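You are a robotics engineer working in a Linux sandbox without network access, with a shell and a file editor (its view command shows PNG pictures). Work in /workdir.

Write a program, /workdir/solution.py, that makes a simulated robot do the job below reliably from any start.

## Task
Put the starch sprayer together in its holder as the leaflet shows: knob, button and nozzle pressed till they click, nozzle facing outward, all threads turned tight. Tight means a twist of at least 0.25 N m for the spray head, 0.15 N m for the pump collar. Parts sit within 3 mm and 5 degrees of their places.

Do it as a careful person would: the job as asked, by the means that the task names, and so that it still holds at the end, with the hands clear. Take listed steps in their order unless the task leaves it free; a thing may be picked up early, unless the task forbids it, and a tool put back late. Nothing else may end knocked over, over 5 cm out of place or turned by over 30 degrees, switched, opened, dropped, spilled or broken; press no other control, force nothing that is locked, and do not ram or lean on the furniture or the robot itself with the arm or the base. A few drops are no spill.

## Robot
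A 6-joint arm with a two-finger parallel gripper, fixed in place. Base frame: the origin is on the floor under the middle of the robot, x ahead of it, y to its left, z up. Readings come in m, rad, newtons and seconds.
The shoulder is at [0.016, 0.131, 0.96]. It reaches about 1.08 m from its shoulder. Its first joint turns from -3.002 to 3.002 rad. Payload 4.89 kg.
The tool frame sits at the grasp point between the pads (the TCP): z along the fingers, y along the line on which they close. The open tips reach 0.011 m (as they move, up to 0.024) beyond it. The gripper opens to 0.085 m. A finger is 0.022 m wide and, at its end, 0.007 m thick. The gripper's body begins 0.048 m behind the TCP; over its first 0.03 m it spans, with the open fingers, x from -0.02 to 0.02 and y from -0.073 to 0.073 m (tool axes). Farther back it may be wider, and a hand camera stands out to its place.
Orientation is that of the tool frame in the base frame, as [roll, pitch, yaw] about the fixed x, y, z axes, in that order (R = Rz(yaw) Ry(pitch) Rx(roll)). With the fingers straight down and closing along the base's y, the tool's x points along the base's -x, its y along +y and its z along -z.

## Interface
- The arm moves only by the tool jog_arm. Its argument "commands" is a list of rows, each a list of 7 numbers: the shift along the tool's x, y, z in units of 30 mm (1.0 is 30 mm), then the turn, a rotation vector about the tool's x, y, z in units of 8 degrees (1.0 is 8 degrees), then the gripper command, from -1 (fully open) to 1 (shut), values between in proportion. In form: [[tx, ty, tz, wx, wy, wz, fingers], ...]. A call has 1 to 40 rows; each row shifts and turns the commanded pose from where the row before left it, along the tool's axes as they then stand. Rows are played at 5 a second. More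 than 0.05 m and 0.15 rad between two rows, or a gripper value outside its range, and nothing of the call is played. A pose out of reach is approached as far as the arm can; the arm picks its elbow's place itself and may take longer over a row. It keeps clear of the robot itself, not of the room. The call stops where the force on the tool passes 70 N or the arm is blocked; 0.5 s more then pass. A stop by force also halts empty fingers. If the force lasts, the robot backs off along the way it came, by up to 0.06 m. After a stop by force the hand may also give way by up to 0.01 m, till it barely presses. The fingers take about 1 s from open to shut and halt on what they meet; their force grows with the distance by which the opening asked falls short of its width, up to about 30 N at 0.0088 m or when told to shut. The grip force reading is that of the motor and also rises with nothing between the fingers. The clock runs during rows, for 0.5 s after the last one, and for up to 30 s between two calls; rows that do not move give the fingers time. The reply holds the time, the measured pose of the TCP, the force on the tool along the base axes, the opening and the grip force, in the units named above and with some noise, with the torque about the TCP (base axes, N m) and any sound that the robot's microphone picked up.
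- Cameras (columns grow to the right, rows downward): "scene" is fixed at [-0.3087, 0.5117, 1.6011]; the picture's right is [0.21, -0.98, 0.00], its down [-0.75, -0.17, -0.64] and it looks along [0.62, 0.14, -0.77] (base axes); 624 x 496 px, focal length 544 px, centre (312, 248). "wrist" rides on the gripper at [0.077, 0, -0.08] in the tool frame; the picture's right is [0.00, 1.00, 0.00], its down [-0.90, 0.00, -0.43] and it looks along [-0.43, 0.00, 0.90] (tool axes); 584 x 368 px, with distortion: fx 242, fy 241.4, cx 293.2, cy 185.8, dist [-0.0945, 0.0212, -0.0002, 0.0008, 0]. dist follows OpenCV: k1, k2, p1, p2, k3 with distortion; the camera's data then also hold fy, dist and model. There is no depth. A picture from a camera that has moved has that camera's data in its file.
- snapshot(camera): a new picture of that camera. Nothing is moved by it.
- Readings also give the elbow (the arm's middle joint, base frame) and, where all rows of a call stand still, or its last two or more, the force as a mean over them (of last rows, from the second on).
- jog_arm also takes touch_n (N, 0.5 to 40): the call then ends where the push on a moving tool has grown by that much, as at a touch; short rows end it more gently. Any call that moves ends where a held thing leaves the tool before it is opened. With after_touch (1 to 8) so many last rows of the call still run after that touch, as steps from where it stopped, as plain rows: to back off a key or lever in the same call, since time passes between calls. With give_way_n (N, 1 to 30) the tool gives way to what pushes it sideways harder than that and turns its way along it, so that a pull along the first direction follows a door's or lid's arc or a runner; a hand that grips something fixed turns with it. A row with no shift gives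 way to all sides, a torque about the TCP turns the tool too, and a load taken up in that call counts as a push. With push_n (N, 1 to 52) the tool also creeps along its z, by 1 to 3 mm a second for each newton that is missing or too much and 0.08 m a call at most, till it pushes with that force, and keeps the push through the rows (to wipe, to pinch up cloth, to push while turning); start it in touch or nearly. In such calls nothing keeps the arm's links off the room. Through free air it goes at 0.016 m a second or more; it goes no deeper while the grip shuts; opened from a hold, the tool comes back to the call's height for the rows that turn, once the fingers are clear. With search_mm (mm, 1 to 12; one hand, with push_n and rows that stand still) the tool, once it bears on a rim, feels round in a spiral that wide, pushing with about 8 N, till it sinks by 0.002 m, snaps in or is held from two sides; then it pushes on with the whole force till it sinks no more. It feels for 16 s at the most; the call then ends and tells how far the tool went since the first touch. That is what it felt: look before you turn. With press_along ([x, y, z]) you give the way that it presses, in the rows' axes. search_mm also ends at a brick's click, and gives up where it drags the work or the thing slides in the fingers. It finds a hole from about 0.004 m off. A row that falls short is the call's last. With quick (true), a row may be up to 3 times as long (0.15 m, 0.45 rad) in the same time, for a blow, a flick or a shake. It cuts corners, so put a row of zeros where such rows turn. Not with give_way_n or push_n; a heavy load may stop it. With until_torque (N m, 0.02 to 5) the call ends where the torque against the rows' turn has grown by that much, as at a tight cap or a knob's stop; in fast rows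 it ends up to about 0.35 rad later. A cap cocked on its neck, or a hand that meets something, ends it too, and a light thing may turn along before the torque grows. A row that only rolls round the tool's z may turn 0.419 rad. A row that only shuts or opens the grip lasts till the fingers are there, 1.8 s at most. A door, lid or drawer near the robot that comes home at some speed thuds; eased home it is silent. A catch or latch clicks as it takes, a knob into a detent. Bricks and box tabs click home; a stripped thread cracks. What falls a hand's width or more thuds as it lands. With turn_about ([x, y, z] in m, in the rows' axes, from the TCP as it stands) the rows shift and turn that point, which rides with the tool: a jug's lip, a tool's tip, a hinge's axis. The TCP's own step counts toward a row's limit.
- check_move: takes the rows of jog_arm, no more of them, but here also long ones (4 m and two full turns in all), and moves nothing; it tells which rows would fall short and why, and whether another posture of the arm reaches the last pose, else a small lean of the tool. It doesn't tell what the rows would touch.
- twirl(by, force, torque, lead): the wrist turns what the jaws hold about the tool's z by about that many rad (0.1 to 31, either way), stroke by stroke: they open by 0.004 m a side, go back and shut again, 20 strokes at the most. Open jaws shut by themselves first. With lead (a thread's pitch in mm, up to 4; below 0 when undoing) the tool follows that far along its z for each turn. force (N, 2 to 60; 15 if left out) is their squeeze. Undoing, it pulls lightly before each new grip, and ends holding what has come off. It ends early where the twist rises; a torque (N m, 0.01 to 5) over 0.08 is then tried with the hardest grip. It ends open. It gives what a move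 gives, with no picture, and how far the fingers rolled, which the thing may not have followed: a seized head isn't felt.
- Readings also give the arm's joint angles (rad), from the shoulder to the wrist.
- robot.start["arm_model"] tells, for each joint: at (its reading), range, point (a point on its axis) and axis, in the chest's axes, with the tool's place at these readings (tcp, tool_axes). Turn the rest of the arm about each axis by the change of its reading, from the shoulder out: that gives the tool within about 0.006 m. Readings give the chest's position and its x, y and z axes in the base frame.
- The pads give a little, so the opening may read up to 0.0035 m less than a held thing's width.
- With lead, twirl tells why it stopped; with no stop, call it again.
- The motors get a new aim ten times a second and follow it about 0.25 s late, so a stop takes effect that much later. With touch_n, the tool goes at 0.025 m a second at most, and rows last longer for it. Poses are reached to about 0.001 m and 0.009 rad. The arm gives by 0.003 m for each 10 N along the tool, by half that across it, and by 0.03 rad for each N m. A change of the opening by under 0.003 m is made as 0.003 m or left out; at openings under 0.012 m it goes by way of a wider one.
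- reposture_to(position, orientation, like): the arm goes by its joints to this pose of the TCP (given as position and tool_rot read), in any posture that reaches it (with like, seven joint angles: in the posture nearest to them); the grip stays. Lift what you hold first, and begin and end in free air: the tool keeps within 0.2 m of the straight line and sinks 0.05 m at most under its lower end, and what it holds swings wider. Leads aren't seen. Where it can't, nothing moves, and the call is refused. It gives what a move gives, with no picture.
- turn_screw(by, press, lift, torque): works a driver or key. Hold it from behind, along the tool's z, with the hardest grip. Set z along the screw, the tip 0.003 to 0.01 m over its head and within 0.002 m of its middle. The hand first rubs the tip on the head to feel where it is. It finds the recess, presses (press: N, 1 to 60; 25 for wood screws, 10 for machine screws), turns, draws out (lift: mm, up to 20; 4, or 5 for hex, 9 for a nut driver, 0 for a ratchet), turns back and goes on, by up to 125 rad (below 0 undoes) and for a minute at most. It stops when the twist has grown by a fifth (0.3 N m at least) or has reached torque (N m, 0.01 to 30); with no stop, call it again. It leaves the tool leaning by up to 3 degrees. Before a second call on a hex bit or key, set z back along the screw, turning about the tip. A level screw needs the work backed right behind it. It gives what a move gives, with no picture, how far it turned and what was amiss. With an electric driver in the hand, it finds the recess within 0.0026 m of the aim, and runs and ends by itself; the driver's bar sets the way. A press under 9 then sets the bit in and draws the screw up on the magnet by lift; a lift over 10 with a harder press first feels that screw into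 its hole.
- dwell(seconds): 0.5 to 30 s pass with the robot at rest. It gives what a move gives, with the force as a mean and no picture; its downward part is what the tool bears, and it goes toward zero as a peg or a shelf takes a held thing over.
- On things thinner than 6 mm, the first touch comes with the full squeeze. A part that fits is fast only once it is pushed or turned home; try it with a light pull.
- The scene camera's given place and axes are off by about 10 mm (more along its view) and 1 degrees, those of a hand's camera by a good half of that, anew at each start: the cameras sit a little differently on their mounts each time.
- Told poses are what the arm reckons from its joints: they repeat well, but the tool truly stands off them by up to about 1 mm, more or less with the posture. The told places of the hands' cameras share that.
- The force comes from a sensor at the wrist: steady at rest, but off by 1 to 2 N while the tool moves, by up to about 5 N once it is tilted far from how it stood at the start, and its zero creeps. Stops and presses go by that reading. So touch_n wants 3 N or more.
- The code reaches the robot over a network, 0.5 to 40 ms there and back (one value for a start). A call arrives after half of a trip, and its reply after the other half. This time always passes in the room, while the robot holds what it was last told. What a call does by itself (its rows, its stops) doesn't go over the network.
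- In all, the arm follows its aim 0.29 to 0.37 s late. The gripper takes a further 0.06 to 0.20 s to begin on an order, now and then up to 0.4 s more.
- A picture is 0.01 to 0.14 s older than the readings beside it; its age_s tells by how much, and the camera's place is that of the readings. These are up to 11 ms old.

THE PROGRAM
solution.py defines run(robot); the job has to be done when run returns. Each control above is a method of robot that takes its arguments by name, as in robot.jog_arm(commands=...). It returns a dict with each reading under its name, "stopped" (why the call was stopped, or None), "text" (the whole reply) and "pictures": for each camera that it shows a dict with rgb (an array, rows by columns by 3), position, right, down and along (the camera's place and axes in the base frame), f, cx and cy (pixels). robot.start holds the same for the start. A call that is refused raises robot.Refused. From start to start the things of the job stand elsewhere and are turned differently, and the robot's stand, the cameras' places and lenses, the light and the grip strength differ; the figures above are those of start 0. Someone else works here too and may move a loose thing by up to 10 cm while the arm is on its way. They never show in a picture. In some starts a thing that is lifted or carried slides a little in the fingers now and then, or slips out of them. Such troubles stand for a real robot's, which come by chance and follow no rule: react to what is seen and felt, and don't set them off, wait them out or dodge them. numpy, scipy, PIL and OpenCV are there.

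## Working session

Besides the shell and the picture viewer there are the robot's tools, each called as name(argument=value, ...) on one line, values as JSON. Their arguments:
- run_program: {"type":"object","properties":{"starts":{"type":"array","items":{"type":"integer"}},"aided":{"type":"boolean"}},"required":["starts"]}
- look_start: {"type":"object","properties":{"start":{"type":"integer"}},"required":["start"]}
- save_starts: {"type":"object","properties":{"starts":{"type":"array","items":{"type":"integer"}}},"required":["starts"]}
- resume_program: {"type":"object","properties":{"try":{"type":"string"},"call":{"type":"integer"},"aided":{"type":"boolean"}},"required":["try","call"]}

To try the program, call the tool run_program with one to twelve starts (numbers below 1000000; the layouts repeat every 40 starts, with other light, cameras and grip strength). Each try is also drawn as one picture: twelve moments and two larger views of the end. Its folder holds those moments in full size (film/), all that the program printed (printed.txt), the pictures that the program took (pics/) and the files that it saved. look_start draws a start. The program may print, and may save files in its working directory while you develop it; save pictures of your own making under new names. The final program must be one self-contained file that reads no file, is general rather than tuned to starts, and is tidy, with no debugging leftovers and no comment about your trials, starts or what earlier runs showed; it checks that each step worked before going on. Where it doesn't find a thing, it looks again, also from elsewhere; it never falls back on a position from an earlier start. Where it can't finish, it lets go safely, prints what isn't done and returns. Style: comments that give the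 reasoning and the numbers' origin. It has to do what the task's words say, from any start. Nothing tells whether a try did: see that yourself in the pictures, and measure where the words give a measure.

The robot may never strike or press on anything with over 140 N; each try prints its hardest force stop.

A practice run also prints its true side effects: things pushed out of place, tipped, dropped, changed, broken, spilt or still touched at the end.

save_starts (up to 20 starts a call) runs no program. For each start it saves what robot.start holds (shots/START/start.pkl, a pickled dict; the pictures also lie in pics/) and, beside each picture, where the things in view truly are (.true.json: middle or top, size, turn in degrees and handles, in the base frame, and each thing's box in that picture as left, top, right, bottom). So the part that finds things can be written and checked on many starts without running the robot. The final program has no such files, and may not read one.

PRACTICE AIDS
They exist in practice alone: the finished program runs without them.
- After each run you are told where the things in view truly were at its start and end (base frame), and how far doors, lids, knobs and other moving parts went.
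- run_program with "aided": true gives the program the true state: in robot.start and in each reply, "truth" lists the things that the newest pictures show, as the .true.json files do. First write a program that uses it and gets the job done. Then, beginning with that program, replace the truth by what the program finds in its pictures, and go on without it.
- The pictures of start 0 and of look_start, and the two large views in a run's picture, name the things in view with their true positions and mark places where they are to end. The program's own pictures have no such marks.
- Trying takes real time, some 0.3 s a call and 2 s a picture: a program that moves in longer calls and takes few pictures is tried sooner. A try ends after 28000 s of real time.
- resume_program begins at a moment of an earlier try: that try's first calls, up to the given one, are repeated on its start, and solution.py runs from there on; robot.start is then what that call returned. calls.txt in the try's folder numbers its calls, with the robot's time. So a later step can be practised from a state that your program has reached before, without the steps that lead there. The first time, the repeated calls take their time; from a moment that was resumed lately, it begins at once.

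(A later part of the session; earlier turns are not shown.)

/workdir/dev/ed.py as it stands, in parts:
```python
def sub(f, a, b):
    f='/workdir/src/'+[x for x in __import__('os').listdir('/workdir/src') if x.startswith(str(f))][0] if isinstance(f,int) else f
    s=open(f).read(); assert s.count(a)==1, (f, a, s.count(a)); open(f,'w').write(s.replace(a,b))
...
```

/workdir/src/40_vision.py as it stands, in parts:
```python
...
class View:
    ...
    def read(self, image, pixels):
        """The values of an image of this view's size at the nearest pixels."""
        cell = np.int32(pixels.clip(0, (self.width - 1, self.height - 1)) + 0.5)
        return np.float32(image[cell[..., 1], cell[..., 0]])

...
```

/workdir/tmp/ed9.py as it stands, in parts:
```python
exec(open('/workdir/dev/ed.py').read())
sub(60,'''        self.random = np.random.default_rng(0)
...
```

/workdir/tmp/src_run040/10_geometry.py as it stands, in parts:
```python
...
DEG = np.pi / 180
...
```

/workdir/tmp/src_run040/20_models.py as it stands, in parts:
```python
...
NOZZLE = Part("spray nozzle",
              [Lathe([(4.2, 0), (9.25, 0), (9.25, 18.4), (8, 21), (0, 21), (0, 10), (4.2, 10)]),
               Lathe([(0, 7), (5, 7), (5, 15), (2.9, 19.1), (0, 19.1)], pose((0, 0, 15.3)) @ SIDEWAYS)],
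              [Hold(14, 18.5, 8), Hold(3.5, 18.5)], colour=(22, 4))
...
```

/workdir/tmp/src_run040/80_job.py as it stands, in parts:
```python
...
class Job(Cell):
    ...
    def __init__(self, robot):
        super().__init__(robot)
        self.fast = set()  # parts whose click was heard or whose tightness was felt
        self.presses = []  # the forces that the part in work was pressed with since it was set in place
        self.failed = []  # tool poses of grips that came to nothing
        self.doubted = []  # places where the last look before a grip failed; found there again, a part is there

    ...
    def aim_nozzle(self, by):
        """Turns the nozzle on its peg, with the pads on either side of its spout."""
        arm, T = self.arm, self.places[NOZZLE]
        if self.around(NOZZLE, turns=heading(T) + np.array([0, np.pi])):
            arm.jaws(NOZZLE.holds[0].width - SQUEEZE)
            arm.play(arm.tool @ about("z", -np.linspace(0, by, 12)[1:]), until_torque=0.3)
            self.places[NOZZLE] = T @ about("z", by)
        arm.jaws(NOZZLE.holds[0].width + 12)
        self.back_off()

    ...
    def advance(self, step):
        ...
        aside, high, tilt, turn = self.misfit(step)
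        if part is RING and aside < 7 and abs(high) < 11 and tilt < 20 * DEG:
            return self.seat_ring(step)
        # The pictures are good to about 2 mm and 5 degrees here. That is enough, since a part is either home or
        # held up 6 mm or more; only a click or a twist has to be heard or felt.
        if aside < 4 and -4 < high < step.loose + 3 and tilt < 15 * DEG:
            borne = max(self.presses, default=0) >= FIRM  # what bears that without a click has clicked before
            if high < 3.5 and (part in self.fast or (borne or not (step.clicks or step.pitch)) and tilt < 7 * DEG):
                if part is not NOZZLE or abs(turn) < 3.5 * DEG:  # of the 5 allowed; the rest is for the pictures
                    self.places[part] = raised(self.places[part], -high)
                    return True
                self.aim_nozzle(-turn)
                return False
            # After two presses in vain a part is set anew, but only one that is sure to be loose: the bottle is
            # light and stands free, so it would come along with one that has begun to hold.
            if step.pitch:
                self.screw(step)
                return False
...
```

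```bash
cd /workdir; cat > tmp/edit1.py <<'EOF'
exec(open('/workdir/dev/ed.py').read())
sub(80, """                if part is not NOZZLE or abs(turn) < 3.5 * DEG:  # of the 5 allowed; the rest is for the pictures
""", """                # Of the 5 degrees allowed, 1.5 go to the pictures' error. The nozzle is aimed better than that if it can be.
                if part is not NOZZLE or abs(turn) < (2.5 if self.aims < 2 else 3.5) * DEG:
""".replace("Of the 5 degrees allowed, 1.5 go to the pictures' error. The nozzle is aimed better than that if it can be.",
            "Of the 5 degrees allowed, 1.5 go to the pictures' error; one more is kept in hand if it can be."))
sub(80, """        self.failed = []  # tool poses""", """        self.aims = 0  # how often the nozzle was turned on its peg
        self.failed = []  # tool poses""")
sub(80, """        arm, T = self.arm, self.places[NOZZLE]
""", """        arm, T = self.arm, self.places[NOZZLE]
        self.aims += 1
""")
EOF
python tmp/edit1.py; awk 'length>120' src/*.py; cat src/30_arm.py src/40_vision.py
```

```text
# ---------------------------------------------------------------- the arm

# Link lengths and joint ranges as robot.start["arm_model"] gives them, without its idle third joint.
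SHOULDER = np.array([60.0, 0.0, 960.0])
UPPER, FORE, SIDE, WRIST_SIDE, WRIST, REACH = 425, 392, 134, 127, 100, 242
RANGES = np.array([[-2.967, 2.967], [-1.658, 1.955], [0.035, 2.862], [-1.152, 4.765], [0, np.pi], [-3.054, 3.054]])
# From the robot's description.
STIFFNESS = 2.0  # N for each mm that a press is ordered beyond the touch: the arm gives 0.3 mm a newton, the joints 0.2
WIDEST = 85.0  # the jaws' full opening
SQUEEZE = 9.0  # asked this much under a thing's width, the jaws give their full force
LENS_AT = np.array([77.0, 0.0, -80.0])  # the hand camera in the tool frame
ROW_SHIFT, ROW_TURN, MOST_ROWS = 30.0, 8 * DEG, 40  # jog_arm's units, and the rows that one call takes
FAST_SHIFT, FAST_TURN = 40.0, 0.13  # a row's length in free air, safely under the 50 mm and 0.15 rad allowed
OUT_OF_REACH = -99.0  # stands for the clearance of a pose that the arm can't take


def solve_joints(T):
    """Joint angles for tool poses in the base frame, in the posture that the arm starts in (elbow up, wrist
    outward). Also tells which poses are well within reach, and gives balls that cover the arm's links."""
    x, z = T[..., :3, 0], T[..., :3, 2]
    hub = T[..., :3, 3] - REACH * z
    out = hub - SHOULDER
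    across = SIDE / np.hypot(out[..., 0], out[..., 1])
    base = np.arctan2(out[..., 1], out[..., 0]) - np.arcsin(across.clip(max=1))
    ahead = np.stack([np.cos(base), np.sin(base), base * 0], -1)
    left = np.cross(UP, ahead)
    neck = unit(np.cross(z, left))
    knuckle = hub - WRIST * neck
    wrist = knuckle - WRIST_SIDE * left
    far, high = dot(wrist - SHOULDER, ahead), wrist[..., 2] - SHOULDER[2]
    bend = np.arccos(np.clip((far ** 2 + high ** 2 - UPPER ** 2 - FORE ** 2) / (2 * UPPER * FORE), -1, 1))
    lift = np.arctan2(far, high) - np.arctan2(FORE * np.sin(bend), UPPER + FORE * np.cos(bend))
    pitch = np.arctan2(-neck[..., 2], dot(neck, ahead))
    joints = np.stack([base, lift, bend, lift + bend - pitch, np.arccos(np.clip(dot(z, left), -1, 1)),
                       np.arctan2(dot(np.cross(x, neck), z), -dot(neck, x))], -1)
    spare = np.array([0.1, 0.1, 0.3, 0.1, 0.35, 0.03])  # more where a straight elbow or wrist would lock the arm
    off_axis = across < 0.7  # a wrist near the first joint's axis would swing that joint about
    fine = off_axis & np.all((joints > RANGES[:, 0] + spare) & (joints < RANGES[:, 1] - spare), -1)
    elbow = SHOULDER + UPPER * (np.sin(lift)[..., None] * ahead + np.cos(lift)[..., None] * UP)
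    # The balls' radii are those of the housings, as the scene camera shows them.
    balls = [(wrist - 20 * left, 60), (wrist + 50 * left, 50), (knuckle - 20 * neck, 56), (hub, 52),
             (hub - 25 * z, 50), (hub + 50 * z, 46), (elbow, 72), (elbow + SIDE * left, 72)]
    balls += [(elbow + share * (wrist - elbow), 55) for share in (0.2, 0.4, 0.6, 0.8)]
    return joints, fine, np.stack([b for b, _ in balls], -2), np.array([r for _, r in balls], float)


def tool_turn(joints):
    """The tool's orientation in the base frame at these joint angles."""
    base, lift, bend, wrist, swing, roll = np.moveaxis(joints, -1, 0)
    return (about("z", base) @ about("y", lift + bend - wrist) @ about("x", np.pi / 2 - swing)
            @ about("y", np.pi) @ about("z", roll))


def tip_reach(opening):
    """How far the fingertips stand beyond the TCP. They swing on 57.5 mm links, from the stated 11 mm to 24 mm."""
    return -33 + np.sqrt(57.5 ** 2 - (opening / 2 - 5.5) ** 2)


def hand_balls(opening):
    """Balls (centres in the tool frame, radii) that cover the gripper at this opening, with its camera and the block
    on its other side, as the scene camera shows them."""
    pad, tip = opening / 2, tip_reach(opening)
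    finger = [(x, pad + y, tip, 0) for x in (-11, 0, 11) for y in (0, 7)]
    finger += [(x, pad + 3.7, tip - z, 3.8) for x in (-7.5, 0, 7.5) for z in (3.8, 10, 17, 25, 33)]
    links = [((pad + 10, tip - 33), (pad + 25.5, tip - 51), (-7.5, 7.5), 6.5, 4),
             ((pad + 25.5, tip - 51), (60, -80), (-6.5, 6.5), 8, 4),
             ((pad + 7.5, tip - 44.5), (13, -77.5), (-14, 0, 14), 6, 4)]
    for start, end, sides, radius, count in links:
        finger += [(x, y, z, radius) for x in sides for y, z in np.linspace(start, end, count)]
    body = [(0, y, -76, 22) for y in (-24, 0, 24)] + [(0, y, z, 39) for y in (-7, 7) for z in (-108, -135)]
    camera = [(81, 0, -92, 25), (66, 0, -112, 15), (52, 0, -128, 15)]
    block = [(x, y, z, 7) for x in (-48, -36) for y in (-12, 0, 12) for z in (-88, -102, -116)] + [(-40, 0, -138, 10)]
    balls = np.vstack([finger, np.multiply(finger, (1, -1, 1, 1)), body, camera, block])
    return balls[:, :3], balls[:, 3]


class Arm:
    """The robot's controls in millimetres and in the bench frame."""

    def __init__(self, robot):
        self.robot = robot
        self.bench = np.eye(4)  # the bench frame's pose in the base frame, once it is found
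        self.fingers = -1.0  # the gripper command that every row repeats
        self.clicks = 0  # how many have been heard
        self.note(robot.start)

    def note(self, reply):
        """Keeps the readings of a reply."""
        self.told = pose(1000 * np.array(reply["position"]), Rotation.from_euler("xyz", reply["tool_rot"]).as_rotvec())
        self.opening = 1000 * reply["opening"]
        self.force = np.array(reply.get("mean force", reply["wrist_force"])) @ self.bench[:3, :3]
        self.stopped = reply["stopped"] or ""
        self.clicks += "snap" in str(reply.get("heard"))

    @property
    def tool(self):
        return inverse(self.bench) @ self.told

    def joints(self, T):
        return solve_joints(self.bench @ T)[0]

    def gap(self, T, opening, things, load=()):
        """Clearance of arm, hand and held points (tool frame) at each tool pose."""
        _, fine, links, link_radii = solve_joints(self.bench @ T)
        centres, radii = hand_balls(opening)
        low = centres[:, 2] > -30  # the fingers come near most things, the rest seldom
        gaps = [clearance(carry(inverse(self.bench), links[fine]), link_radii, things)]
        gaps += [clearance(carry(T[fine], centres[some]), radii[some], things) for some in (low, ~low)]
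        if len(load):
            gaps.append(clearance(carry(T[fine], load), 0, things))
        least = np.full(fine.shape, OUT_OF_REACH)
        least[fine] = np.min(gaps, 0)
        return least

    def between(self, a, b, step, turn):
        """Poses on the straight line from a to b. The tool turns as the joints would, which takes the wrist
        the way round that its range allows."""
        start, end = self.joints(a), self.joints(b)
        turns = tool_turn(np.linspace(start, end, 11))
        count = int(max(length((b - a)[:3, 3]) / step, 10 * angle_between(turns[1:], turns[:-1]).max() / turn)) + 1
        poses = inverse(self.bench) @ tool_turn(np.linspace(start, end, count + 1))
        poses[:, :3, 3] = np.linspace(a[:3, 3], b[:3, 3], count + 1)
        return poses[1:]

    def play(self, poses, **options):
        """Takes the tool through these poses, one row each. True if nothing stopped it."""
        steps = inverse(np.concatenate([self.tool[None], poses[:-1]])) @ poses
        turns = Rotation.from_matrix(steps[:, :3, :3]).as_rotvec()
        rows = np.column_stack([steps[:, :3, 3] / ROW_SHIFT, turns / ROW_TURN, np.full(len(steps), self.fingers)])
        for first in range(0, len(rows), MOST_ROWS):
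            self.note(self.robot.jog_arm(commands=rows[first:first + MOST_ROWS].tolist(), **options))
            if self.stopped:
                return False
        return True

    def line(self, goal, step, **options):
        return self.play(self.between(self.tool, goal, step, FAST_TURN), **options)

    def shift(self, by, step=FAST_SHIFT, rest=0, **options):
        """Moves without turning; `rest` rows at the end give a steady force reading."""
        count = int(np.ceil(length(np.asarray(by, float)) / step - 1e-6))
        share = np.append(np.arange(1, count + 1) / max(count, 1), np.ones(rest))
        return self.play(pose(np.outer(share, by)) @ self.tool, **options)

    def jaws(self, opening):
        self.fingers = float(np.clip(1 - 2 * opening / WIDEST, -1, 1))
        self.note(self.robot.jog_arm(commands=[[0.0] * 6 + [self.fingers]]))

    def feel(self, radius):
        """Bears down lightly and feels round in a spiral till what is held sinks in."""
        self.shift((0, 0, 0), rest=3, push_n=5, search_mm=radius, press_along=(-self.tool[2, :3]).tolist())

    def twirl(self, **options):
        self.note(self.robot.twirl(**options))
        self.fingers = float(np.clip(1 - 2 * self.opening / WIDEST, -1, 1))


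# ---------------------------------------------------------------- pictures

def camera_pose(picture):
    """The camera's told pose in the base frame."""
    axes = np.column_stack([picture["right"], picture["down"], picture["along"]])
    return pose(1000 * np.array(picture["position"]), Rotation.from_matrix(axes).as_rotvec())


def lens(picture):
    """Camera matrix and distortion. The told centre counts from a pixel's corner, OpenCV from its middle."""
    matrix = np.array([[picture["f"], 0, picture["cx"] - 0.5],
                       [0, picture.get("fy", picture["f"]), picture["cy"] - 0.5], [0, 0, 1]])
    return matrix, np.array(picture.get("dist", np.zeros(5)), float)


def calibrate(pictures):
    """How the hand camera truly sits on its mount (it is off by up to 10 mm), as a pose in its told axes.

    The two sight lines to a feature seen from two places must meet; the mount error is what makes them."""
    sift, matcher = cv2.SIFT_create(contrastThreshold=0.02, enable_precise_upscale=True), cv2.BFMatcher()
    rays, marks = [], []
    for picture in pictures:
        spots, mark = sift.detectAndCompute(cv2.cvtColor(picture["rgb"], cv2.COLOR_RGB2GRAY), None)
        small = [k for k, spot in enumerate(spots) if spot.size < 8]  # big blobs shift with the viewpoint
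        flat = cv2.undistortPointsIter(np.float64([[spots[k].pt] for k in small]), *lens(picture), None, None,
                                       (cv2.TERM_CRITERIA_COUNT, 30, 0))[:, 0]
        rays.append(np.column_stack([flat, np.ones(len(flat))]))
        marks.append(mark[small])
    # Lowe's test: a match counts only if it is clearly better than the runner-up.
    matches = [(i, j, *rays[i][best.queryIdx], *rays[j][best.trainIdx])
               for i in range(len(pictures)) for j in range(i)
               for best, second in matcher.knnMatch(marks[i], marks[j], k=2) if best.distance < 0.75 * second.distance]
    matches = np.array(matches)
    matches = matches[length(matches[:, 2:5] - matches[:, 5:]) > 0.02]  # the fingers stand still in the picture
    told = np.array([camera_pose(picture) for picture in pictures])

    def misses(error, matches):
        """By how many pixels each pair of sight lines misses, to first order (Sampson's distance)."""
        cameras = told @ pose(error[:3], error[3:] * DEG)
        a, b = cameras[np.int32(matches[:, 0])], cameras[np.int32(matches[:, 1])]
        ray_a, ray_b = dot(a[:, :3, :3], matches[:, None, 2:5]), dot(b[:, :3, :3], matches[:, None, 5:])
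        line_a, line_b = np.cross(b[:, :3, 3] - a[:, :3, 3], ray_b), np.cross(b[:, :3, 3] - a[:, :3, 3], ray_a)
        slopes = [dot(line, camera[:, :3, k]) for line, camera in ((line_a, a), (line_b, b)) for k in (0, 1)]
        return pictures[0]["f"] * dot(line_b, ray_b) / np.linalg.norm(slopes, axis=0)

    error = np.zeros(6)
    for limit, scale in ((15, 2), (3, 0.5), (1.2, 0.3)):  # pixels; false matches drop out as the fit sharpens
        kept = matches[np.abs(misses(error, matches)) < limit]
        error = least_squares(misses, error, args=(kept,), loss="cauchy", f_scale=scale).x
    return pose(error[:3], error[3:] * DEG)


def edge_field(rgb):
    """Edges as a doubled-angle field on a twice finer grid, measured against the local brightness,
    so that an edge counts as much in a shadow as in the light."""
    fine = cv2.resize(rgb, None, fx=2, fy=2, interpolation=cv2.INTER_CUBIC)
    level = fine.mean(2, keepdims=True) + 30
    gx, gy = (cv2.Sobel(fine, cv2.CV_32F, k, 1 - k) / (4 * level) for k in (1, 0))
    return np.dstack([dot(gx, gx) - dot(gy, gy), 2 * dot(gx, gy)])


class View:
    """A picture with its camera's pose in the bench frame; for the hand camera also the tool's pose and opening.
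    Many are kept at a time, so the images that are worked out from it are stored in half precision."""

    def __init__(self, picture, camera, tool=None, opening=None, gain=1.0):
        self.camera, self.tool, self.evidence = camera, tool, {}
        self.matrix, self.distortion = lens(picture)
        self.raw, self.gain = picture["rgb"], np.float32(gain)
        self.height, self.width = self.raw.shape[:2]
        self.open = np.zeros((self.height, self.width), np.uint8)  # where neither border nor fingers are
        self.open[4:-4, 4:-4] = 1
        if tool is not None:
            centres, radii = hand_balls(opening)
            skin = centres[:, None] + (radii[:, None, None] + 1) * np.vstack([np.eye(3), -np.eye(3)])
            for side in (1, -1):
                finger = skin[(side * centres[:, 1] > 0) & (centres[:, 2] > -70)].reshape(-1, 3)
                cv2.fillConvexPoly(self.open, cv2.convexHull(np.int32(self.project(carry(tool, finger)) + 0.5)), 0)
            self.open[-25:] = 0  # the gripper's body
        field = edge_field(self.rgb)
        capped = field / (length(field)[..., None] + 0.04 ** 2)  # 4 % a pixel stands out from the grain
        coarse = cv2.resize(capped, (self.width, self.height), interpolation=cv2.INTER_AREA)
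        self.field = np.float16(field)
        self.soft_field = np.float16(cv2.GaussianBlur(coarse, (0, 0), 1.2) * self.open[..., None])

    @property
    def rgb(self):
        """The picture with its grain smoothed and its cast taken out."""
        return cv2.GaussianBlur(np.float32(self.raw), (0, 0), 0.7) * self.gain

    @property
    def eye(self):
        return self.camera[:3, 3]

    def project(self, points):
        """Pixels of points; those behind the camera land outside the picture."""
        own = (points - self.eye) @ self.camera[:3, :3]
        depth = np.maximum(own[..., 2], 1e-3)
        x, y = np.clip(own[..., 0] / depth, -9, 9), np.clip(own[..., 1] / depth, -9, 9)
        k1, k2, p1, p2 = self.distortion[:4]
        r2 = x * x + y * y
        bulge = 1 + r2 * (k1 + r2 * k2)
        bent = np.stack([x * bulge + 2 * p1 * x * y + p2 * (r2 + 2 * x * x),
                         y * bulge + 2 * p2 * x * y + p1 * (r2 + 2 * y * y)], -1)
        return bent * np.diag(self.matrix)[:2] + self.matrix[:2, 2]

    def read(self, image, pixels):
        """The values of an image of this view's size at the nearest pixels."""
        cell = np.int32(pixels.clip(0, (self.width - 1, self.height - 1)) + 0.5)
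        return np.float32(image[cell[..., 1], cell[..., 0]])

    def sees(self, points, things):
        """Which points lie in the picture with neither the fingers nor one of the things before them."""
        seen = self.read(self.open, self.project(points)) > 0
        for shape, T in things:
            seen[seen] = ~shape.hides(T, points[seen], self.eye)
        return seen

    def normals(self, points, ways):
        """Pixels of edge points and the unit normals of their edges in the picture."""
        pixels = self.project(points)
        run = unit(self.project(points + 0.1 * ways) - pixels)
        return pixels, np.stack([run[..., 1], -run[..., 0]], -1)

    def edge_near(self, pixels, normals, reach):
        """How far along its normal each pixel has an edge of its own direction, and how clear that is (0 to 1)."""
        offsets = np.arange(-np.ceil(2.5 * reach) - 0.5, np.ceil(2.5 * reach) + 1, 0.5)
        spots = 2 * (pixels[:, None] + offsets[:, None] * normals[:, None]) + 0.5
        (left, top), (right, bottom) = np.int32(spots.min((0, 1))).clip(min=0), np.int32(spots.max((0, 1))) + 2
        field = cv2.remap(np.float32(self.field[top:bottom, left:right]), np.float32(spots - (left, top)), None,
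                          cv2.INTER_LINEAR)
        strength = np.sqrt(dot(field, doubled(normals)[:, None]).clip(min=0))
        before, here, after = strength[:, :-2], strength[:, 1:-1], strength[:, 2:]
        clear = here ** 2 / (here ** 2 + 0.03 ** 2) * ((here > before) & (here >= after))
        offset = offsets[1:-1] + 0.25 * (after - before) / np.maximum(2 * here - before - after, 1e-9)
        best = np.argmax(clear * here ** 0.3 * np.exp(-0.5 * (offset / reach) ** 2), 1)[:, None]
        clear = np.take_along_axis(clear, best, 1)[:, 0]
        return np.take_along_axis(offset, best, 1)[:, 0] * (clear > 0), clear


def doubled(normals):
    """Directions with their angles doubled, so that light-to-dark and dark-to-light edges count alike."""
    return np.stack([normals[..., 0] ** 2 - normals[..., 1] ** 2, 2 * normals[..., 0] * normals[..., 1]], -1)


def rough_match(shape, poses, view, step):
    """For many poses at once, how well the shape's edges run along the picture's, to about two pixels.
    Clutter and hidden edges average to nothing."""
    pixels, normals = view.normals(*shape.edges(poses, view.eye, step))
    return np.mean(dot(view.read(view.soft_field, pixels), doubled(normals)), -1)


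def match_edges(shape, T, view, things, reach):
    """Pairs the shape's visible edge points with the picture's edges. Gives the points, the pixels that each moves
    across its edge for a mm along x, y and z, how far off the picture's edge lies, and how clear that is."""
    points, ways = shape.edges(T, view.eye, np.clip(length(shape.high - shape.low) / 30, 1.5, 5))
    seen = length(ways) > 0
    seen[seen] = view.sees(points[seen], [(shape, T)] + things)
    points, ways = points[seen], ways[seen]
    if not len(points):
        return points, points, np.zeros(0), np.zeros(0)
    pixels, normals = view.normals(points, ways)
    push = np.column_stack([dot(view.project(points + 0.1 * k) - pixels, normals) / 0.1 for k in np.eye(3)])
    return (points, push, *view.edge_near(pixels, normals, reach))


def pose_slopes(points, push, pivot):
    """Pixels that edge points move for a mm along, and a degree about, each axis of the pivot."""
    push = push @ pivot[:3, :3]
    return np.hstack([push, np.cross(carry(inverse(pivot), points), push) * DEG])


def best_step(rows, reach, slack, so_far):
    """Least squares on (slopes, offsets, clearness) rows that ignores stray edges and keeps the sum of all steps
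    within about `slack`."""
    slope, offset, clear = (np.concatenate(column) for column in zip(*rows))
    step, stiffness = np.zeros(len(slack)), 1 / np.square(slack)
    for _ in range(4):
        weight = clear / (1 + ((offset - slope @ step) / (0.6 * reach)) ** 2) ** 2 / (2 * reach ** 2)
        step = np.linalg.solve(slope.T * weight @ slope + np.diag(stiffness),
                               slope.T * weight @ offset - stiffness * so_far)
    return step


def fit(shape, start, views, things, slack, reaches=(4, 3, 2, 1.5, 1, 1, 0.7), axes=HERE):
    """The pose near `start` that lays the shape's visible edges on those of the views.

    `slack` says how far it may plausibly stray: mm along and degrees about the three `axes`.
    `reaches` are the pixels within which edges are paired, round by round."""
    T, change, pivot = start, np.zeros(6), axes.copy()
    pivot[:3, 3] = carry(start, shape.middle[None])[0]
    for reach in reaches:
        matches = [match_edges(shape, T, view, things, reach) for view in views]
        rows = [(pose_slopes(points, push, pivot @ pose(change[:3])), offset, clear)
                for points, push, offset, clear in matches]
        change += best_step(rows, reach, slack, change)
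        T = pivot @ pose(change[:3], change[3:] * DEG) @ inverse(pivot) @ start
    return T


def edge_support(shape, T, views, things):
    """The share of the shape's visible edges that the views confirm, and how many points that rests on."""
    matches = [match_edges(shape, T, view, things, 0.8) for view in views]
    marks = np.concatenate([clear * np.exp(-0.5 * (offset / 0.8) ** 2) for _, _, offset, clear in matches])
    return marks.sum() / (len(marks) + 10), len(marks)  # the 10 keeps a few lucky points from counting as proof


def fit_mount(shape, T, views, things, reaches):
    """Fits a known shape and the hand camera's seat on its mount together, and corrects the views.
    Gives the shape's pose and the seat's correction in the camera's axes."""
    seat, change = np.eye(4), np.zeros(12)
    for reach in reaches:
        rows = []
        for view in views:
            points, push, offset, clear = match_edges(shape, T, view, things, reach)
            rows.append((np.hstack([pose_slopes(points, push, T), -pose_slopes(points, push, view.camera)]),
                         offset, clear))
        # The shape stands level on the bench; the seat has about the error that the robot's description gives it.
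        step = best_step(rows, reach, (20, 20, 5, 1, 1, 5, 6, 6, 6, 1, 1, 1), change)
        change += step
        T, nudge = T @ pose(step[:3], step[3:6] * DEG), pose(step[6:9], step[9:] * DEG)
        seat = seat @ nudge
        for view in views:
            view.camera = view.camera @ nudge
    return T, seat
```

```bash
cd /workdir; cat src/50_finding.py src/70_plans.py
```

```text
# ---------------------------------------------------------------- finding things

def ramp(value, zero, one):
    """A soft threshold: 0 at `zero`, 1 at `one`."""
    return np.clip((value - zero) / (one - zero), 0, 1)


def best(candidates):
    """Of (score, pose) pairs, the one that scores highest."""
    return max(candidates, key=lambda candidate: candidate[0], default=(0, None))


def peaks(scores, places, apart, count):
    """Indices of the highest scores above zero whose places lie well apart."""
    scores, found = scores.copy(), []
    while len(found) < count and scores.max(initial=0) > 0:
        found.append(np.argmax(scores))
        scores[length(places - places[found[-1]]) < apart] = 0
    return found


def climb(score, poses, spread, rounds, settle=lambda poses: poses):
    """Random search: keeps the best poses and tries others around them, ever nearer.
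    `spread` is in mm along and degrees about the frame's axes."""
    random = np.random.default_rng(1)
    for k in range(rounds):
        kept = np.resize(poses[np.argsort(-in_batches(score, poses))[:12]], (300, 4, 4))
        jolt = random.normal(size=(300, 6)) * spread * 0.65 ** k
        jolt[:12] = 0
        poses = settle(pose(kept[:, :3, 3] + jolt[:, :3], jolt[:, 3:] * DEG) @ pose(-kept[:, :3, 3]) @ kept)
    return poses[np.argmax(score(poses))]


def find_bench(view, reach, turn, height):
    """How well the fixture's edges match the view, and its pose, sought within `reach` mm and `turn` degrees.

    Whatever the light's cast, the wooden stands are browner than the table round them and than the bottle."""
    red, green, blue = cv2.split(view.rgb)
    brown = cv2.GaussianBlur(ramp(np.minimum(red - green, green - blue) / (red + 20), 0, 0.3), (0, 0), 2)
    around = np.column_stack(grid(np.arange(-220, 190, 45.0), np.arange(-200, 170, 45.0), [0]))
    around = np.vstack([around[FIXTURE.distance(around) > 20], np.tile([0, 0, 75], (12, 1))])  # table and bottle
    wood = FIXTURE.filling(40)

    def colour(poses):
        inside, outside = (view.read(brown, view.project(carry(poses, points))).mean(-1) for points in (wood, around))
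        return inside - outside

    def score(poses):
        return colour(poses) + rough_match(LANDMARKS, poses, view, 12)

    x, y, turn = grid(*[np.arange(-reach, reach + 1, 20.0)] * 2, np.arange(-turn, turn + 1, 10) * DEG)
    places = np.column_stack([x, y, 0 * x + height])
    shown = view.sees(places, [])
    poses = pose(places[shown], np.outer(turn[shown], UP))
    found = []
    ends = carry(poses, np.array([[-150.0, 0, 0], [0, 0, 0]])).reshape(-1, 6)  # of the rack and the holder
    for k in peaks(in_batches(colour, poses), ends, 70, 12):
        T = climb(score, poses[k:k + 1], (12, 12, 0, 0, 0, 6), 7)
        T = fit(LANDMARKS, T, [view], [(BOTTLE, T)], (10, 10, 10, 1, 1, 3), (3, 2, 1.5, 1))
        share, count = edge_support(LANDMARKS, T, [view], [(BOTTLE, T)])
        found.append((share * min(1, count / 300), stood(T, height)))  # under 300 points, little of it is in view
    return best(found)


def evidence(part, view):
    """How much each pixel looks like the part (0 to 1). The views are balanced so that the table reads 128."""
    if part not in view.evidence:
        hue, saturation, value = cv2.split(cv2.cvtColor(view.rgb / 128, cv2.COLOR_RGB2HSV))
        if part.colour == "black":
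            like = ramp(value, 0.6, 0.4) * ramp(saturation, 0.45, 0.25)
        elif part.colour == "grey":  # like the table: only light and shade set it off
            around = cv2.medianBlur(np.uint8(np.clip(100 * value, 1, 255)), 41) / 100
            like = ramp(np.abs(value / around - 1), 0.03, 0.25) * ramp(saturation, 0.45, 0.25)
        else:
            middle, width = part.colour
            like = np.exp(-0.5 * (wrap((hue - middle) * DEG) / (width * DEG)) ** 2) * ramp(saturation, 0.2, 0.45)
        view.evidence[part] = np.float16(cv2.GaussianBlur(np.float32(like), (0, 0), 1))
    return view.evidence[part]


def colour_support(part, T, views, things):
    """The share of the part's visible body that has its colour."""
    body = carry(T, part.flesh)
    marks = [view.read(evidence(part, view), view.project(body[view.sees(body, things)])) for view in views]
    return np.concatenate(marks).sum() / (sum(map(len, marks)) + 5)


def likeness(part, poses, views):
    """For many poses at once, how well the views show the part there by its colour and its edges."""
    step = length(part.high - part.low) / 12
    return sum((0.5 * view.read(evidence(part, view), view.project(carry(poses, part.flesh))).mean(-1)
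                + rough_match(part, poses, view, step) for view in views), np.zeros(len(poses)))


def likely_spots(part, views, things, heights, count):
    """Points over the bench, well apart, at which the views agree on the part's colour."""
    spots = np.column_stack(grid(np.arange(-450, 297, 5.0), np.arange(-405, 270, 5.0), heights))
    marks = np.array([view.read(evidence(part, view) * view.open, view.project(spots)) for view in views])
    worth = marks.sum(0) > 0.8  # about one clear sighting
    spots, marks, seen = spots[worth], marks[:, worth], []
    for view in views:
        behind = view.eye + (spots - view.eye) * view.eye[2] / (view.eye[2] - spots[:, 2:] + 1e-9)
        seen.append(view.sees(behind if part.colour in ("black", "grey") else spots, things))  # against bare table
    score = np.sum(marks * seen, 0) / (np.sum(seen, 0) + 1)
    return spots[peaks(score - 0.15, spots[:, :2], 25, count)]


def pose_at(part, spot, views, things, upright):
    """The pose that best explains the views, given that some bit of the part is at the spot."""
    views = sorted((v for v in views if v.sees(spot[None], things)[0]), key=lambda v: length(v.eye - spot))[:4]

    def score(poses):
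        return likeness(part, poses @ pose(-part.middle), views)

    def settle(poses):
        """What is nearly down on the bench, or sunk in it, rests on it."""
        lowest = carry(poses, part.skin - part.middle)[..., 2].min(-1)
        poses[:, 2, 3] -= lowest * (lowest < 6)
        return poses

    random = np.random.default_rng(2)
    count = 300 if upright else 2500
    turns = about("z", random.uniform(-np.pi, np.pi, count))
    if not upright:
        turns = turns @ about("y", np.arccos(random.uniform(-1.2, 1.2, count).clip(-1, 1))) @ turns[::-1]
    poses = pose(spot) @ turns @ pose(part.middle - random.choice(part.flesh, count))
    if upright:
        poses[:, 2, 3] = part.middle[2] + part.stands
        T = climb(score, poses, (5, 5, 0, 0, 0, 20), 4)
    else:
        T = climb(score, settle(poses), (5, 5, 3, 15, 15, 15), 6, settle)
    return T @ pose(-part.middle)


def other_ways(part, T, views, may_flip):
    """The pose T with those that are easily taken for it: end for end, and spun about the part's axis."""
    ends = [T, T @ along("z", part.high[2]) @ DOWN] if may_flip else [T]
    spins = [end @ about("z", np.arange(0, 360, 3) * DEG) for end in ends if not part.round]
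    return ends + [poses[np.argmax(likeness(part, poses, views))] for poses in spins]


def pose_in_hand(part, expected, view, tips):
    """The held part's pose: it may have slid along the pads, and a long one may have swung between them."""
    pivot = view.tool @ along("z", tips - 5)

    def likeliest(*ranges):
        x, z, swing = grid(*ranges)
        poses = pivot @ pose(np.column_stack([x, 0 * x, z])) @ about("y", swing * DEG) @ inverse(pivot) @ expected
        return poses[np.argmax(likeness(part, poses, [view]))]

    # Each try has a start, its freedom and the doubt against it. Across the pads, which are 22 mm wide, a part
    # can slide 14 mm at most and still be held.
    spin = 0.01 if part.round else 2
    level, free = (1, 0.3, 0.01, 0.01, 0.01, spin), (2, 0.3, 2, 1, 4, spin)
    tries = [(expected, level, 0), (likeliest(np.arange(-14, 14.1, 0.5), [0], [0]), level, 0.5), (expected, free, 1.3)]
    if part.high[2] > 40:
        tries += [(likeliest(np.arange(-12, 13, 2), np.arange(0, 11, 2), swings), free, 1.5)
                  for swings in ([0], np.r_[-12:13:3, -90:91:7.5])]
    found = []
    for T, slack, doubt in tries:
        T = fit(part, T, [view], [], slack, (3, 2, 1.5, 1, 1, 0.7), view.tool)
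        share, count = edge_support(part, T, [view], [])
        # One picture tells depth and swing poorly. A change must explain it better than chance would, and
        # chance goes with the root of the number of edge points in sight.
        found.append((share - doubt / np.sqrt(count + 1), T))
    return best(found)[1]


def white_balance(views):
    """Gains that make the grey table read 128 in each channel."""
    table = np.column_stack(grid(np.arange(-250, 280, 15.0), np.arange(-380, 180, 15.0), [0]))
    things = [(FIXTURE, HERE), (BOTTLE, HERE)]
    return 128 / np.median(np.vstack([v.read(v.rgb, v.project(table[v.sees(table, things)])) for v in views]), 0)


def find_nearby(shape, views, xs, ys, turns, step):
    """Of all these places and turns on the bench, the one at which the shape best matches the views."""
    x, y, turn = grid(xs, ys, turns * DEG)
    poses = pose(np.column_stack([x, y, 0 * x]), np.outer(turn, UP))
    return poses[np.argmax(in_batches(lambda some: sum(rough_match(shape, some, view, step) for view in views), poses))]


def find_leaflet(views, things):
    """The leaflet leans somewhere at the back of the bench, and the hand has to keep off it."""
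    T = find_nearby(SHEET, views, np.arange(-60, 100, 5.0), np.arange(150, 260, 4.0), np.arange(-9, 9.1, 1), 30)
    return fit(SHEET, T, views, things, (10, 10, 0.01, 0.01, 0.01, 2), (3, 2, 1.5, 1))


# ---------------------------------------------------------------- choosing how to take a part and put it down
# Costs have no unit: 1 is about as unwelcome as a 30 degree tilt of the hand, or 4 mm of room instead of plenty.

LIFT = 60  # with the way back along the fingers, enough to draw the plunger out of the rack


@dataclass
class Grasp:
    tool: np.ndarray  # the tool's pose in the part's axes
    width: float
    opening: float  # of the jaws on the way in
    back: float  # the length of that way, along the fingers
    cost: float


@dataclass
class Goals:
    """Poses in which a part may be let go, what each costs, and from how high it has to be lowered there."""
    poses: np.ndarray
    costs: np.ndarray
    lowered: float


def squared(part, T):
    """A round part's pose spun so that its y axis lies level, or along the bench's if it stands on end."""
    if not part.round:
        return T
    return T @ about("z", np.arctan2(T[2, 1], T[2, 0]) if abs(T[2, 2]) < 0.999 else -heading(T) * np.sign(T[2, 2]))


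def ways_to_hold(part, hold, T, failed):
    """Tool poses in the part's axes for one hold on the part at T, cheapest first, and their costs."""
    side, tilt, bite, aside, flip = grid(np.arange(0, 360, 10) * DEG, np.arange(-180, 180, 10) * DEG,
                                         (3, 5, 8, 12), (0, -4, 4, -7, 7, -9, 9), (0, np.pi) if hold.shift else (0,))
    contact = about("z", side) @ pose((0, hold.shift, hold.height))
    G = (contact @ DOWN @ about("y", tilt) @ along("x", aside) @ along("z", bite - tip_reach(hold.width))
         @ about("z", flip))
    # Best is a grip from straight above, with level jaws, centred on the pads and near the part's middle.
    slant, slope = lean(T @ G @ DOWN), np.abs((T @ G)[:, 2, 1])
    lever = length(((T @ contact)[:, :3, 3] - carry(T, part.middle[None]))[:, :2])
    costs = (np.abs(tilt) / (45 * DEG) + (np.abs(tilt) > DEG) + (slant / (35 * DEG)) ** 2 + 6 * slope
             + np.abs(bite - hold.bite) / 4 + np.abs(aside) / 3 + lever / 25 + 0.5 * part.holds.index(hold))
    for tool in failed:  # what has failed is tried otherwise
        costs += 3 * (length((T @ G - tool)[:, :3, 3]) < 8) * (angle_between(T @ G, tool) < 25 * DEG)
    order = [k for k in np.argsort(costs, kind="stable") if slant[k] < 72 * DEG and slope[k] < 0.4]
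    return G[order], costs[order]


def strain(arm, tools):
    """The cost of a wrist near the end of its roll, which is at 3.05 rad."""
    return 2 * ramp(np.abs(arm.joints(tools)[..., 5]), 2.6, 3)


def workable(up):
    """Whether, with "up" lying like this in the tool's axes, the fingers neither point up nor close from below."""
    return (up[..., 2] < 0.1) & (np.abs(up[..., 1]) < 0.4)


def placing(arm, grip, width, goals, things):
    """The cheapest way to bring a part, held at `grip` in the tool frame, to one of the goals:
    its cost, the tool's pose there and the opening that lets go. None if there is none."""
    tools = goals.poses @ inverse(grip)
    slant = lean(tools @ DOWN)
    costs = goals.costs + (slant / (45 * DEG)) ** 2 + strain(arm, tools)
    costs += 0.15 * np.abs(arm.joints(tools) - arm.joints(arm.tool)).sum(1)
    costs[~workable(tools[:, 2, :3])] = np.inf
    opening = width + 7  # the pads give 3.5 mm, and as much again frees the part
    # Tool poses, the jaws' opening there, the least room that will do, and how much more room is worth.
    checks = [(tools, width, 0.3, 0), (tools, opening, 0.3, 1), (raised(tools, goals.lowered / 2), width, 2, 1),
              (raised(tools, goals.lowered), width, 4, 1), (tools @ along("z", -30), opening, 4, 1)]
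    for poses, jaws, least, weight in checks:
        left = np.flatnonzero(costs < np.inf)
        if not len(left):
            return None
        gaps = in_batches(partial(arm.gap, opening=jaws, things=things), poses[left])
        costs[left] += np.where(gaps > least, weight * 2 / (np.abs(gaps) + 1), np.inf)
    chosen = np.argmin(costs)
    return (costs[chosen], tools[chosen], opening) if costs[chosen] < np.inf else None


def way_in_costs(arm, part, T, G, width, openings, back, things, lifted):
    """For each of the openings, what it costs to reach each of the grasps G, close on the part and lift it out."""
    centres, radii = hand_balls(width)
    fine = clearance(carry(G, centres), radii, [(part, HERE)]) > -1.3  # only the pads' give may overlap the part
    if not part.round:  # a pad that meets a spout or handle turns the part
        fine &= clearance(carry(G, centres), radii, [(Shape(*part.solids[1:]), HERE)]) > 1.5
    fine[fine] = arm.gap(T @ G[fine], width, things) > 1
    stages = ((0, 0), (10, 0), (back, 0), (back, 30), (back, LIFT))  # back along the fingers, then up
    tools = np.array([raised(T @ G[fine] @ along("z", -out), up) for out, up in stages])
    load = clearance(carry(tools @ inverse(G[fine]), part.skin), 0, things)
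    free = (load.min(0) > load[0].clip(max=0) - 1.5) | (not lifted)  # it may touch whatever it stands on or in
    gaps = np.zeros((len(openings), len(G)))
    fine[fine] = free
    for k, opening in enumerate(openings):
        gaps[k, fine] = arm.gap(tools[:, free], opening, things + [(part, T)]).min(0)
    return np.where(gaps > 1, 4 / gaps.clip(min=1) + strain(arm, T @ G), np.inf)


def choose_grasp(arm, part, T, goals, things, failed=(), lifted=True):
    """A cheap grasp on the part at T from which it can be brought to one of the goals, or None."""
    chosen, enough, ends = None, np.inf, {}
    ups = np.unique(goals.poses[:, 2, :3].round(3), axis=0)
    for back, hold in ((back, hold) for back in (25, 80) for hold in part.holds):  # the long way is for under things
        if chosen and chosen.back < back:
            break
        G, costs = ways_to_hold(part, hold, T, failed)
        fits = workable(ups @ G[:, :3, :3]).any(1)
        G, costs = G[fits], costs[fits]
        for first in range(0, len(G), 72):
            if costs[first] > enough:
                break
            batch, openings = slice(first, first + 72), hold.width + np.array([18, 11, 6])
            options = costs[batch] + way_in_costs(arm, part, T, G[batch], hold.width, openings, back, things, lifted)
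            for k in np.argsort(options.min(0))[:12]:
                cost, tool = options[:, k].min(), G[first + k]
                if cost > (chosen.cost if chosen else 1e9):
                    break
                key = np.round(inverse(tool)[:3, 2 * part.round:] + 0.001, 1).tobytes()  # a round part's spin is free
                if key not in ends:
                    ends[key] = placing(arm, inverse(tool), hold.width, goals, things)
                end = ends[key]
                if end and (not chosen or cost + end[0] < chosen.cost):
                    chosen = Grasp(tool, hold.width, openings[np.argmin(options[:, k])], back, cost + end[0])
                    enough = costs[first + k] + 0.4 * (chosen.cost - costs[first + k])  # others will hardly do better
    return chosen


def seat(step, places):
    """Where the step's part belongs. The head's thread is tight 11.5 degrees beyond two turns, so it starts that
    much round and ends with its spout as the leaflet shows. The nozzle points the same way, outward."""
    x, y, z = carry(places[step.onto], np.array([step.mouth]))[0]
    turn = {HEAD: 11.5 * DEG, NOZZLE: heading(places[step.onto])}.get(step.part, 0)
    return pose((x, y, z - step.depth), turn * UP)


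def seat_goals(step, places):
    """The part over its seat: the lower the better, and a round one spun any way."""
    lowest = 0 if step.clicks else step.rests
    height, spin = grid(np.linspace(lowest, step.loose, 14 if step.loose > lowest else 1),
                        np.arange(0, 360, 15) * DEG if step.part.round else [0])
    return Goals(raised(seat(step, places), height) @ about("z", spin), (0.6 if step.clicks else 0.2) * height,
                 step.depth + 15)


def bench_goals(part, tip, things):
    """Poses, tipped by this angle, at the roomiest spots of the bench's free front. Slanted fingers reach under a
    small part, so one that won't topple may be let go a little over the bench."""
    spots = np.column_stack(grid(np.arange(-160, 161, 20.0), np.arange(-290, -129, 20.0), [20]))
    room = clearance(spots[:, None], 0, [(shape, T) for shape, T in things if shape is not ROOM], 130)
    spots = spots[peaks(room - length(spots - (0, -220, 20)) / 10 + 50, spots, 90, 2)]
    turn, spin = grid(np.arange(0, 360, 20) * DEG, np.arange(0, 360, 10) * DEG if np.sin(tip) > 0.01 else [0])
    poses = (pose(spots)[:, None] @ about("z", turn) @ about("y", tip) @ about("z", spin) @ pose(-part.middle))
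    poses = poses.reshape(-1, 4, 4)
    poses = raised(poses, -carry(poses, part.skin)[..., 2].min(1))
    height = carry(poses, part.middle[None])[:, 0, 2]
    falls = np.array([0.0] if tip == 0 and part in (TUBE, BARREL, PLUNGER, BUTTON) else [0, 3, 6, 10, 14])
    costs = (height - height.min()) / 4 + falls[:, None] / 3  # the lower it lies, the surer it stays
    return Goals(raised(poses, falls[:, None]).reshape(-1, 4, 4), costs.ravel(), 30)


def rolling_out(arm, part, T, things):
    """For a part that lies too near something to be gripped: the tool's pose with the shut fingertips on its back,
    and the stroke that rolls or slides it towards the open. None if the hand has no room even for that."""
    middle, ways = carry(T, part.middle[None])[0], about("z", np.arange(0, 360, 15) * DEG)[:, :3, 0]
    if middle[2] > 100:  # it lies on the bottle, which would be dragged along
        return None
    walls = [(Shape(*ROOM.solids[1:]) if shape is ROOM else shape, at) for shape, at in things]
    room = clearance((carry(T, part.flesh) + 25 * ways[:, None])[:, :, None], 0, walls, 70)
    way = ways[np.argmax(room.mean(1) + room.min(1))]
    body = middle + np.column_stack(grid(np.arange(-20, 21.0), np.arange(-20, 21.0), np.arange(0, 56.0)))
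    body = body[part.distance(carry(inverse(T), body)) < 0.3]
    back = body[np.argmax(body[:, 2] - 0.3 * length((body - middle)[:, :2]))]
    # A rolling part goes half as fast as the tips, so they start as far behind its back as they can.
    behind, tilt, spin = grid((4, 8, 12, 18), np.arange(0, 51, 10) * DEG, np.arange(4) * np.pi / 2)
    turns = about("z", np.arctan2(way[1], way[0])) @ about("y", tilt) @ about("z", spin) @ DOWN
    tips = carry(turns, np.column_stack(grid((-11, 11), (-7, 7), [tip_reach(0)])))
    tools = pose(back - np.outer(behind + (tips @ way).min(1), way) - np.outer(tips[..., 2].min(1), UP)) @ turns
    strokes = np.outer(2 * behind + 6, way)
    gaps = np.min([arm.gap(poses, 0, things) for poses in (tools, raised(tools, 25), pose(strokes) @ tools)], 0)
    chosen = np.argmin(np.where(gaps > 1.5, tilt / (15 * DEG) - behind / 4 + 3 / gaps.clip(min=1), np.inf))
    return (tools[chosen], strokes[chosen]) if gaps[chosen] > 1.5 else None
```

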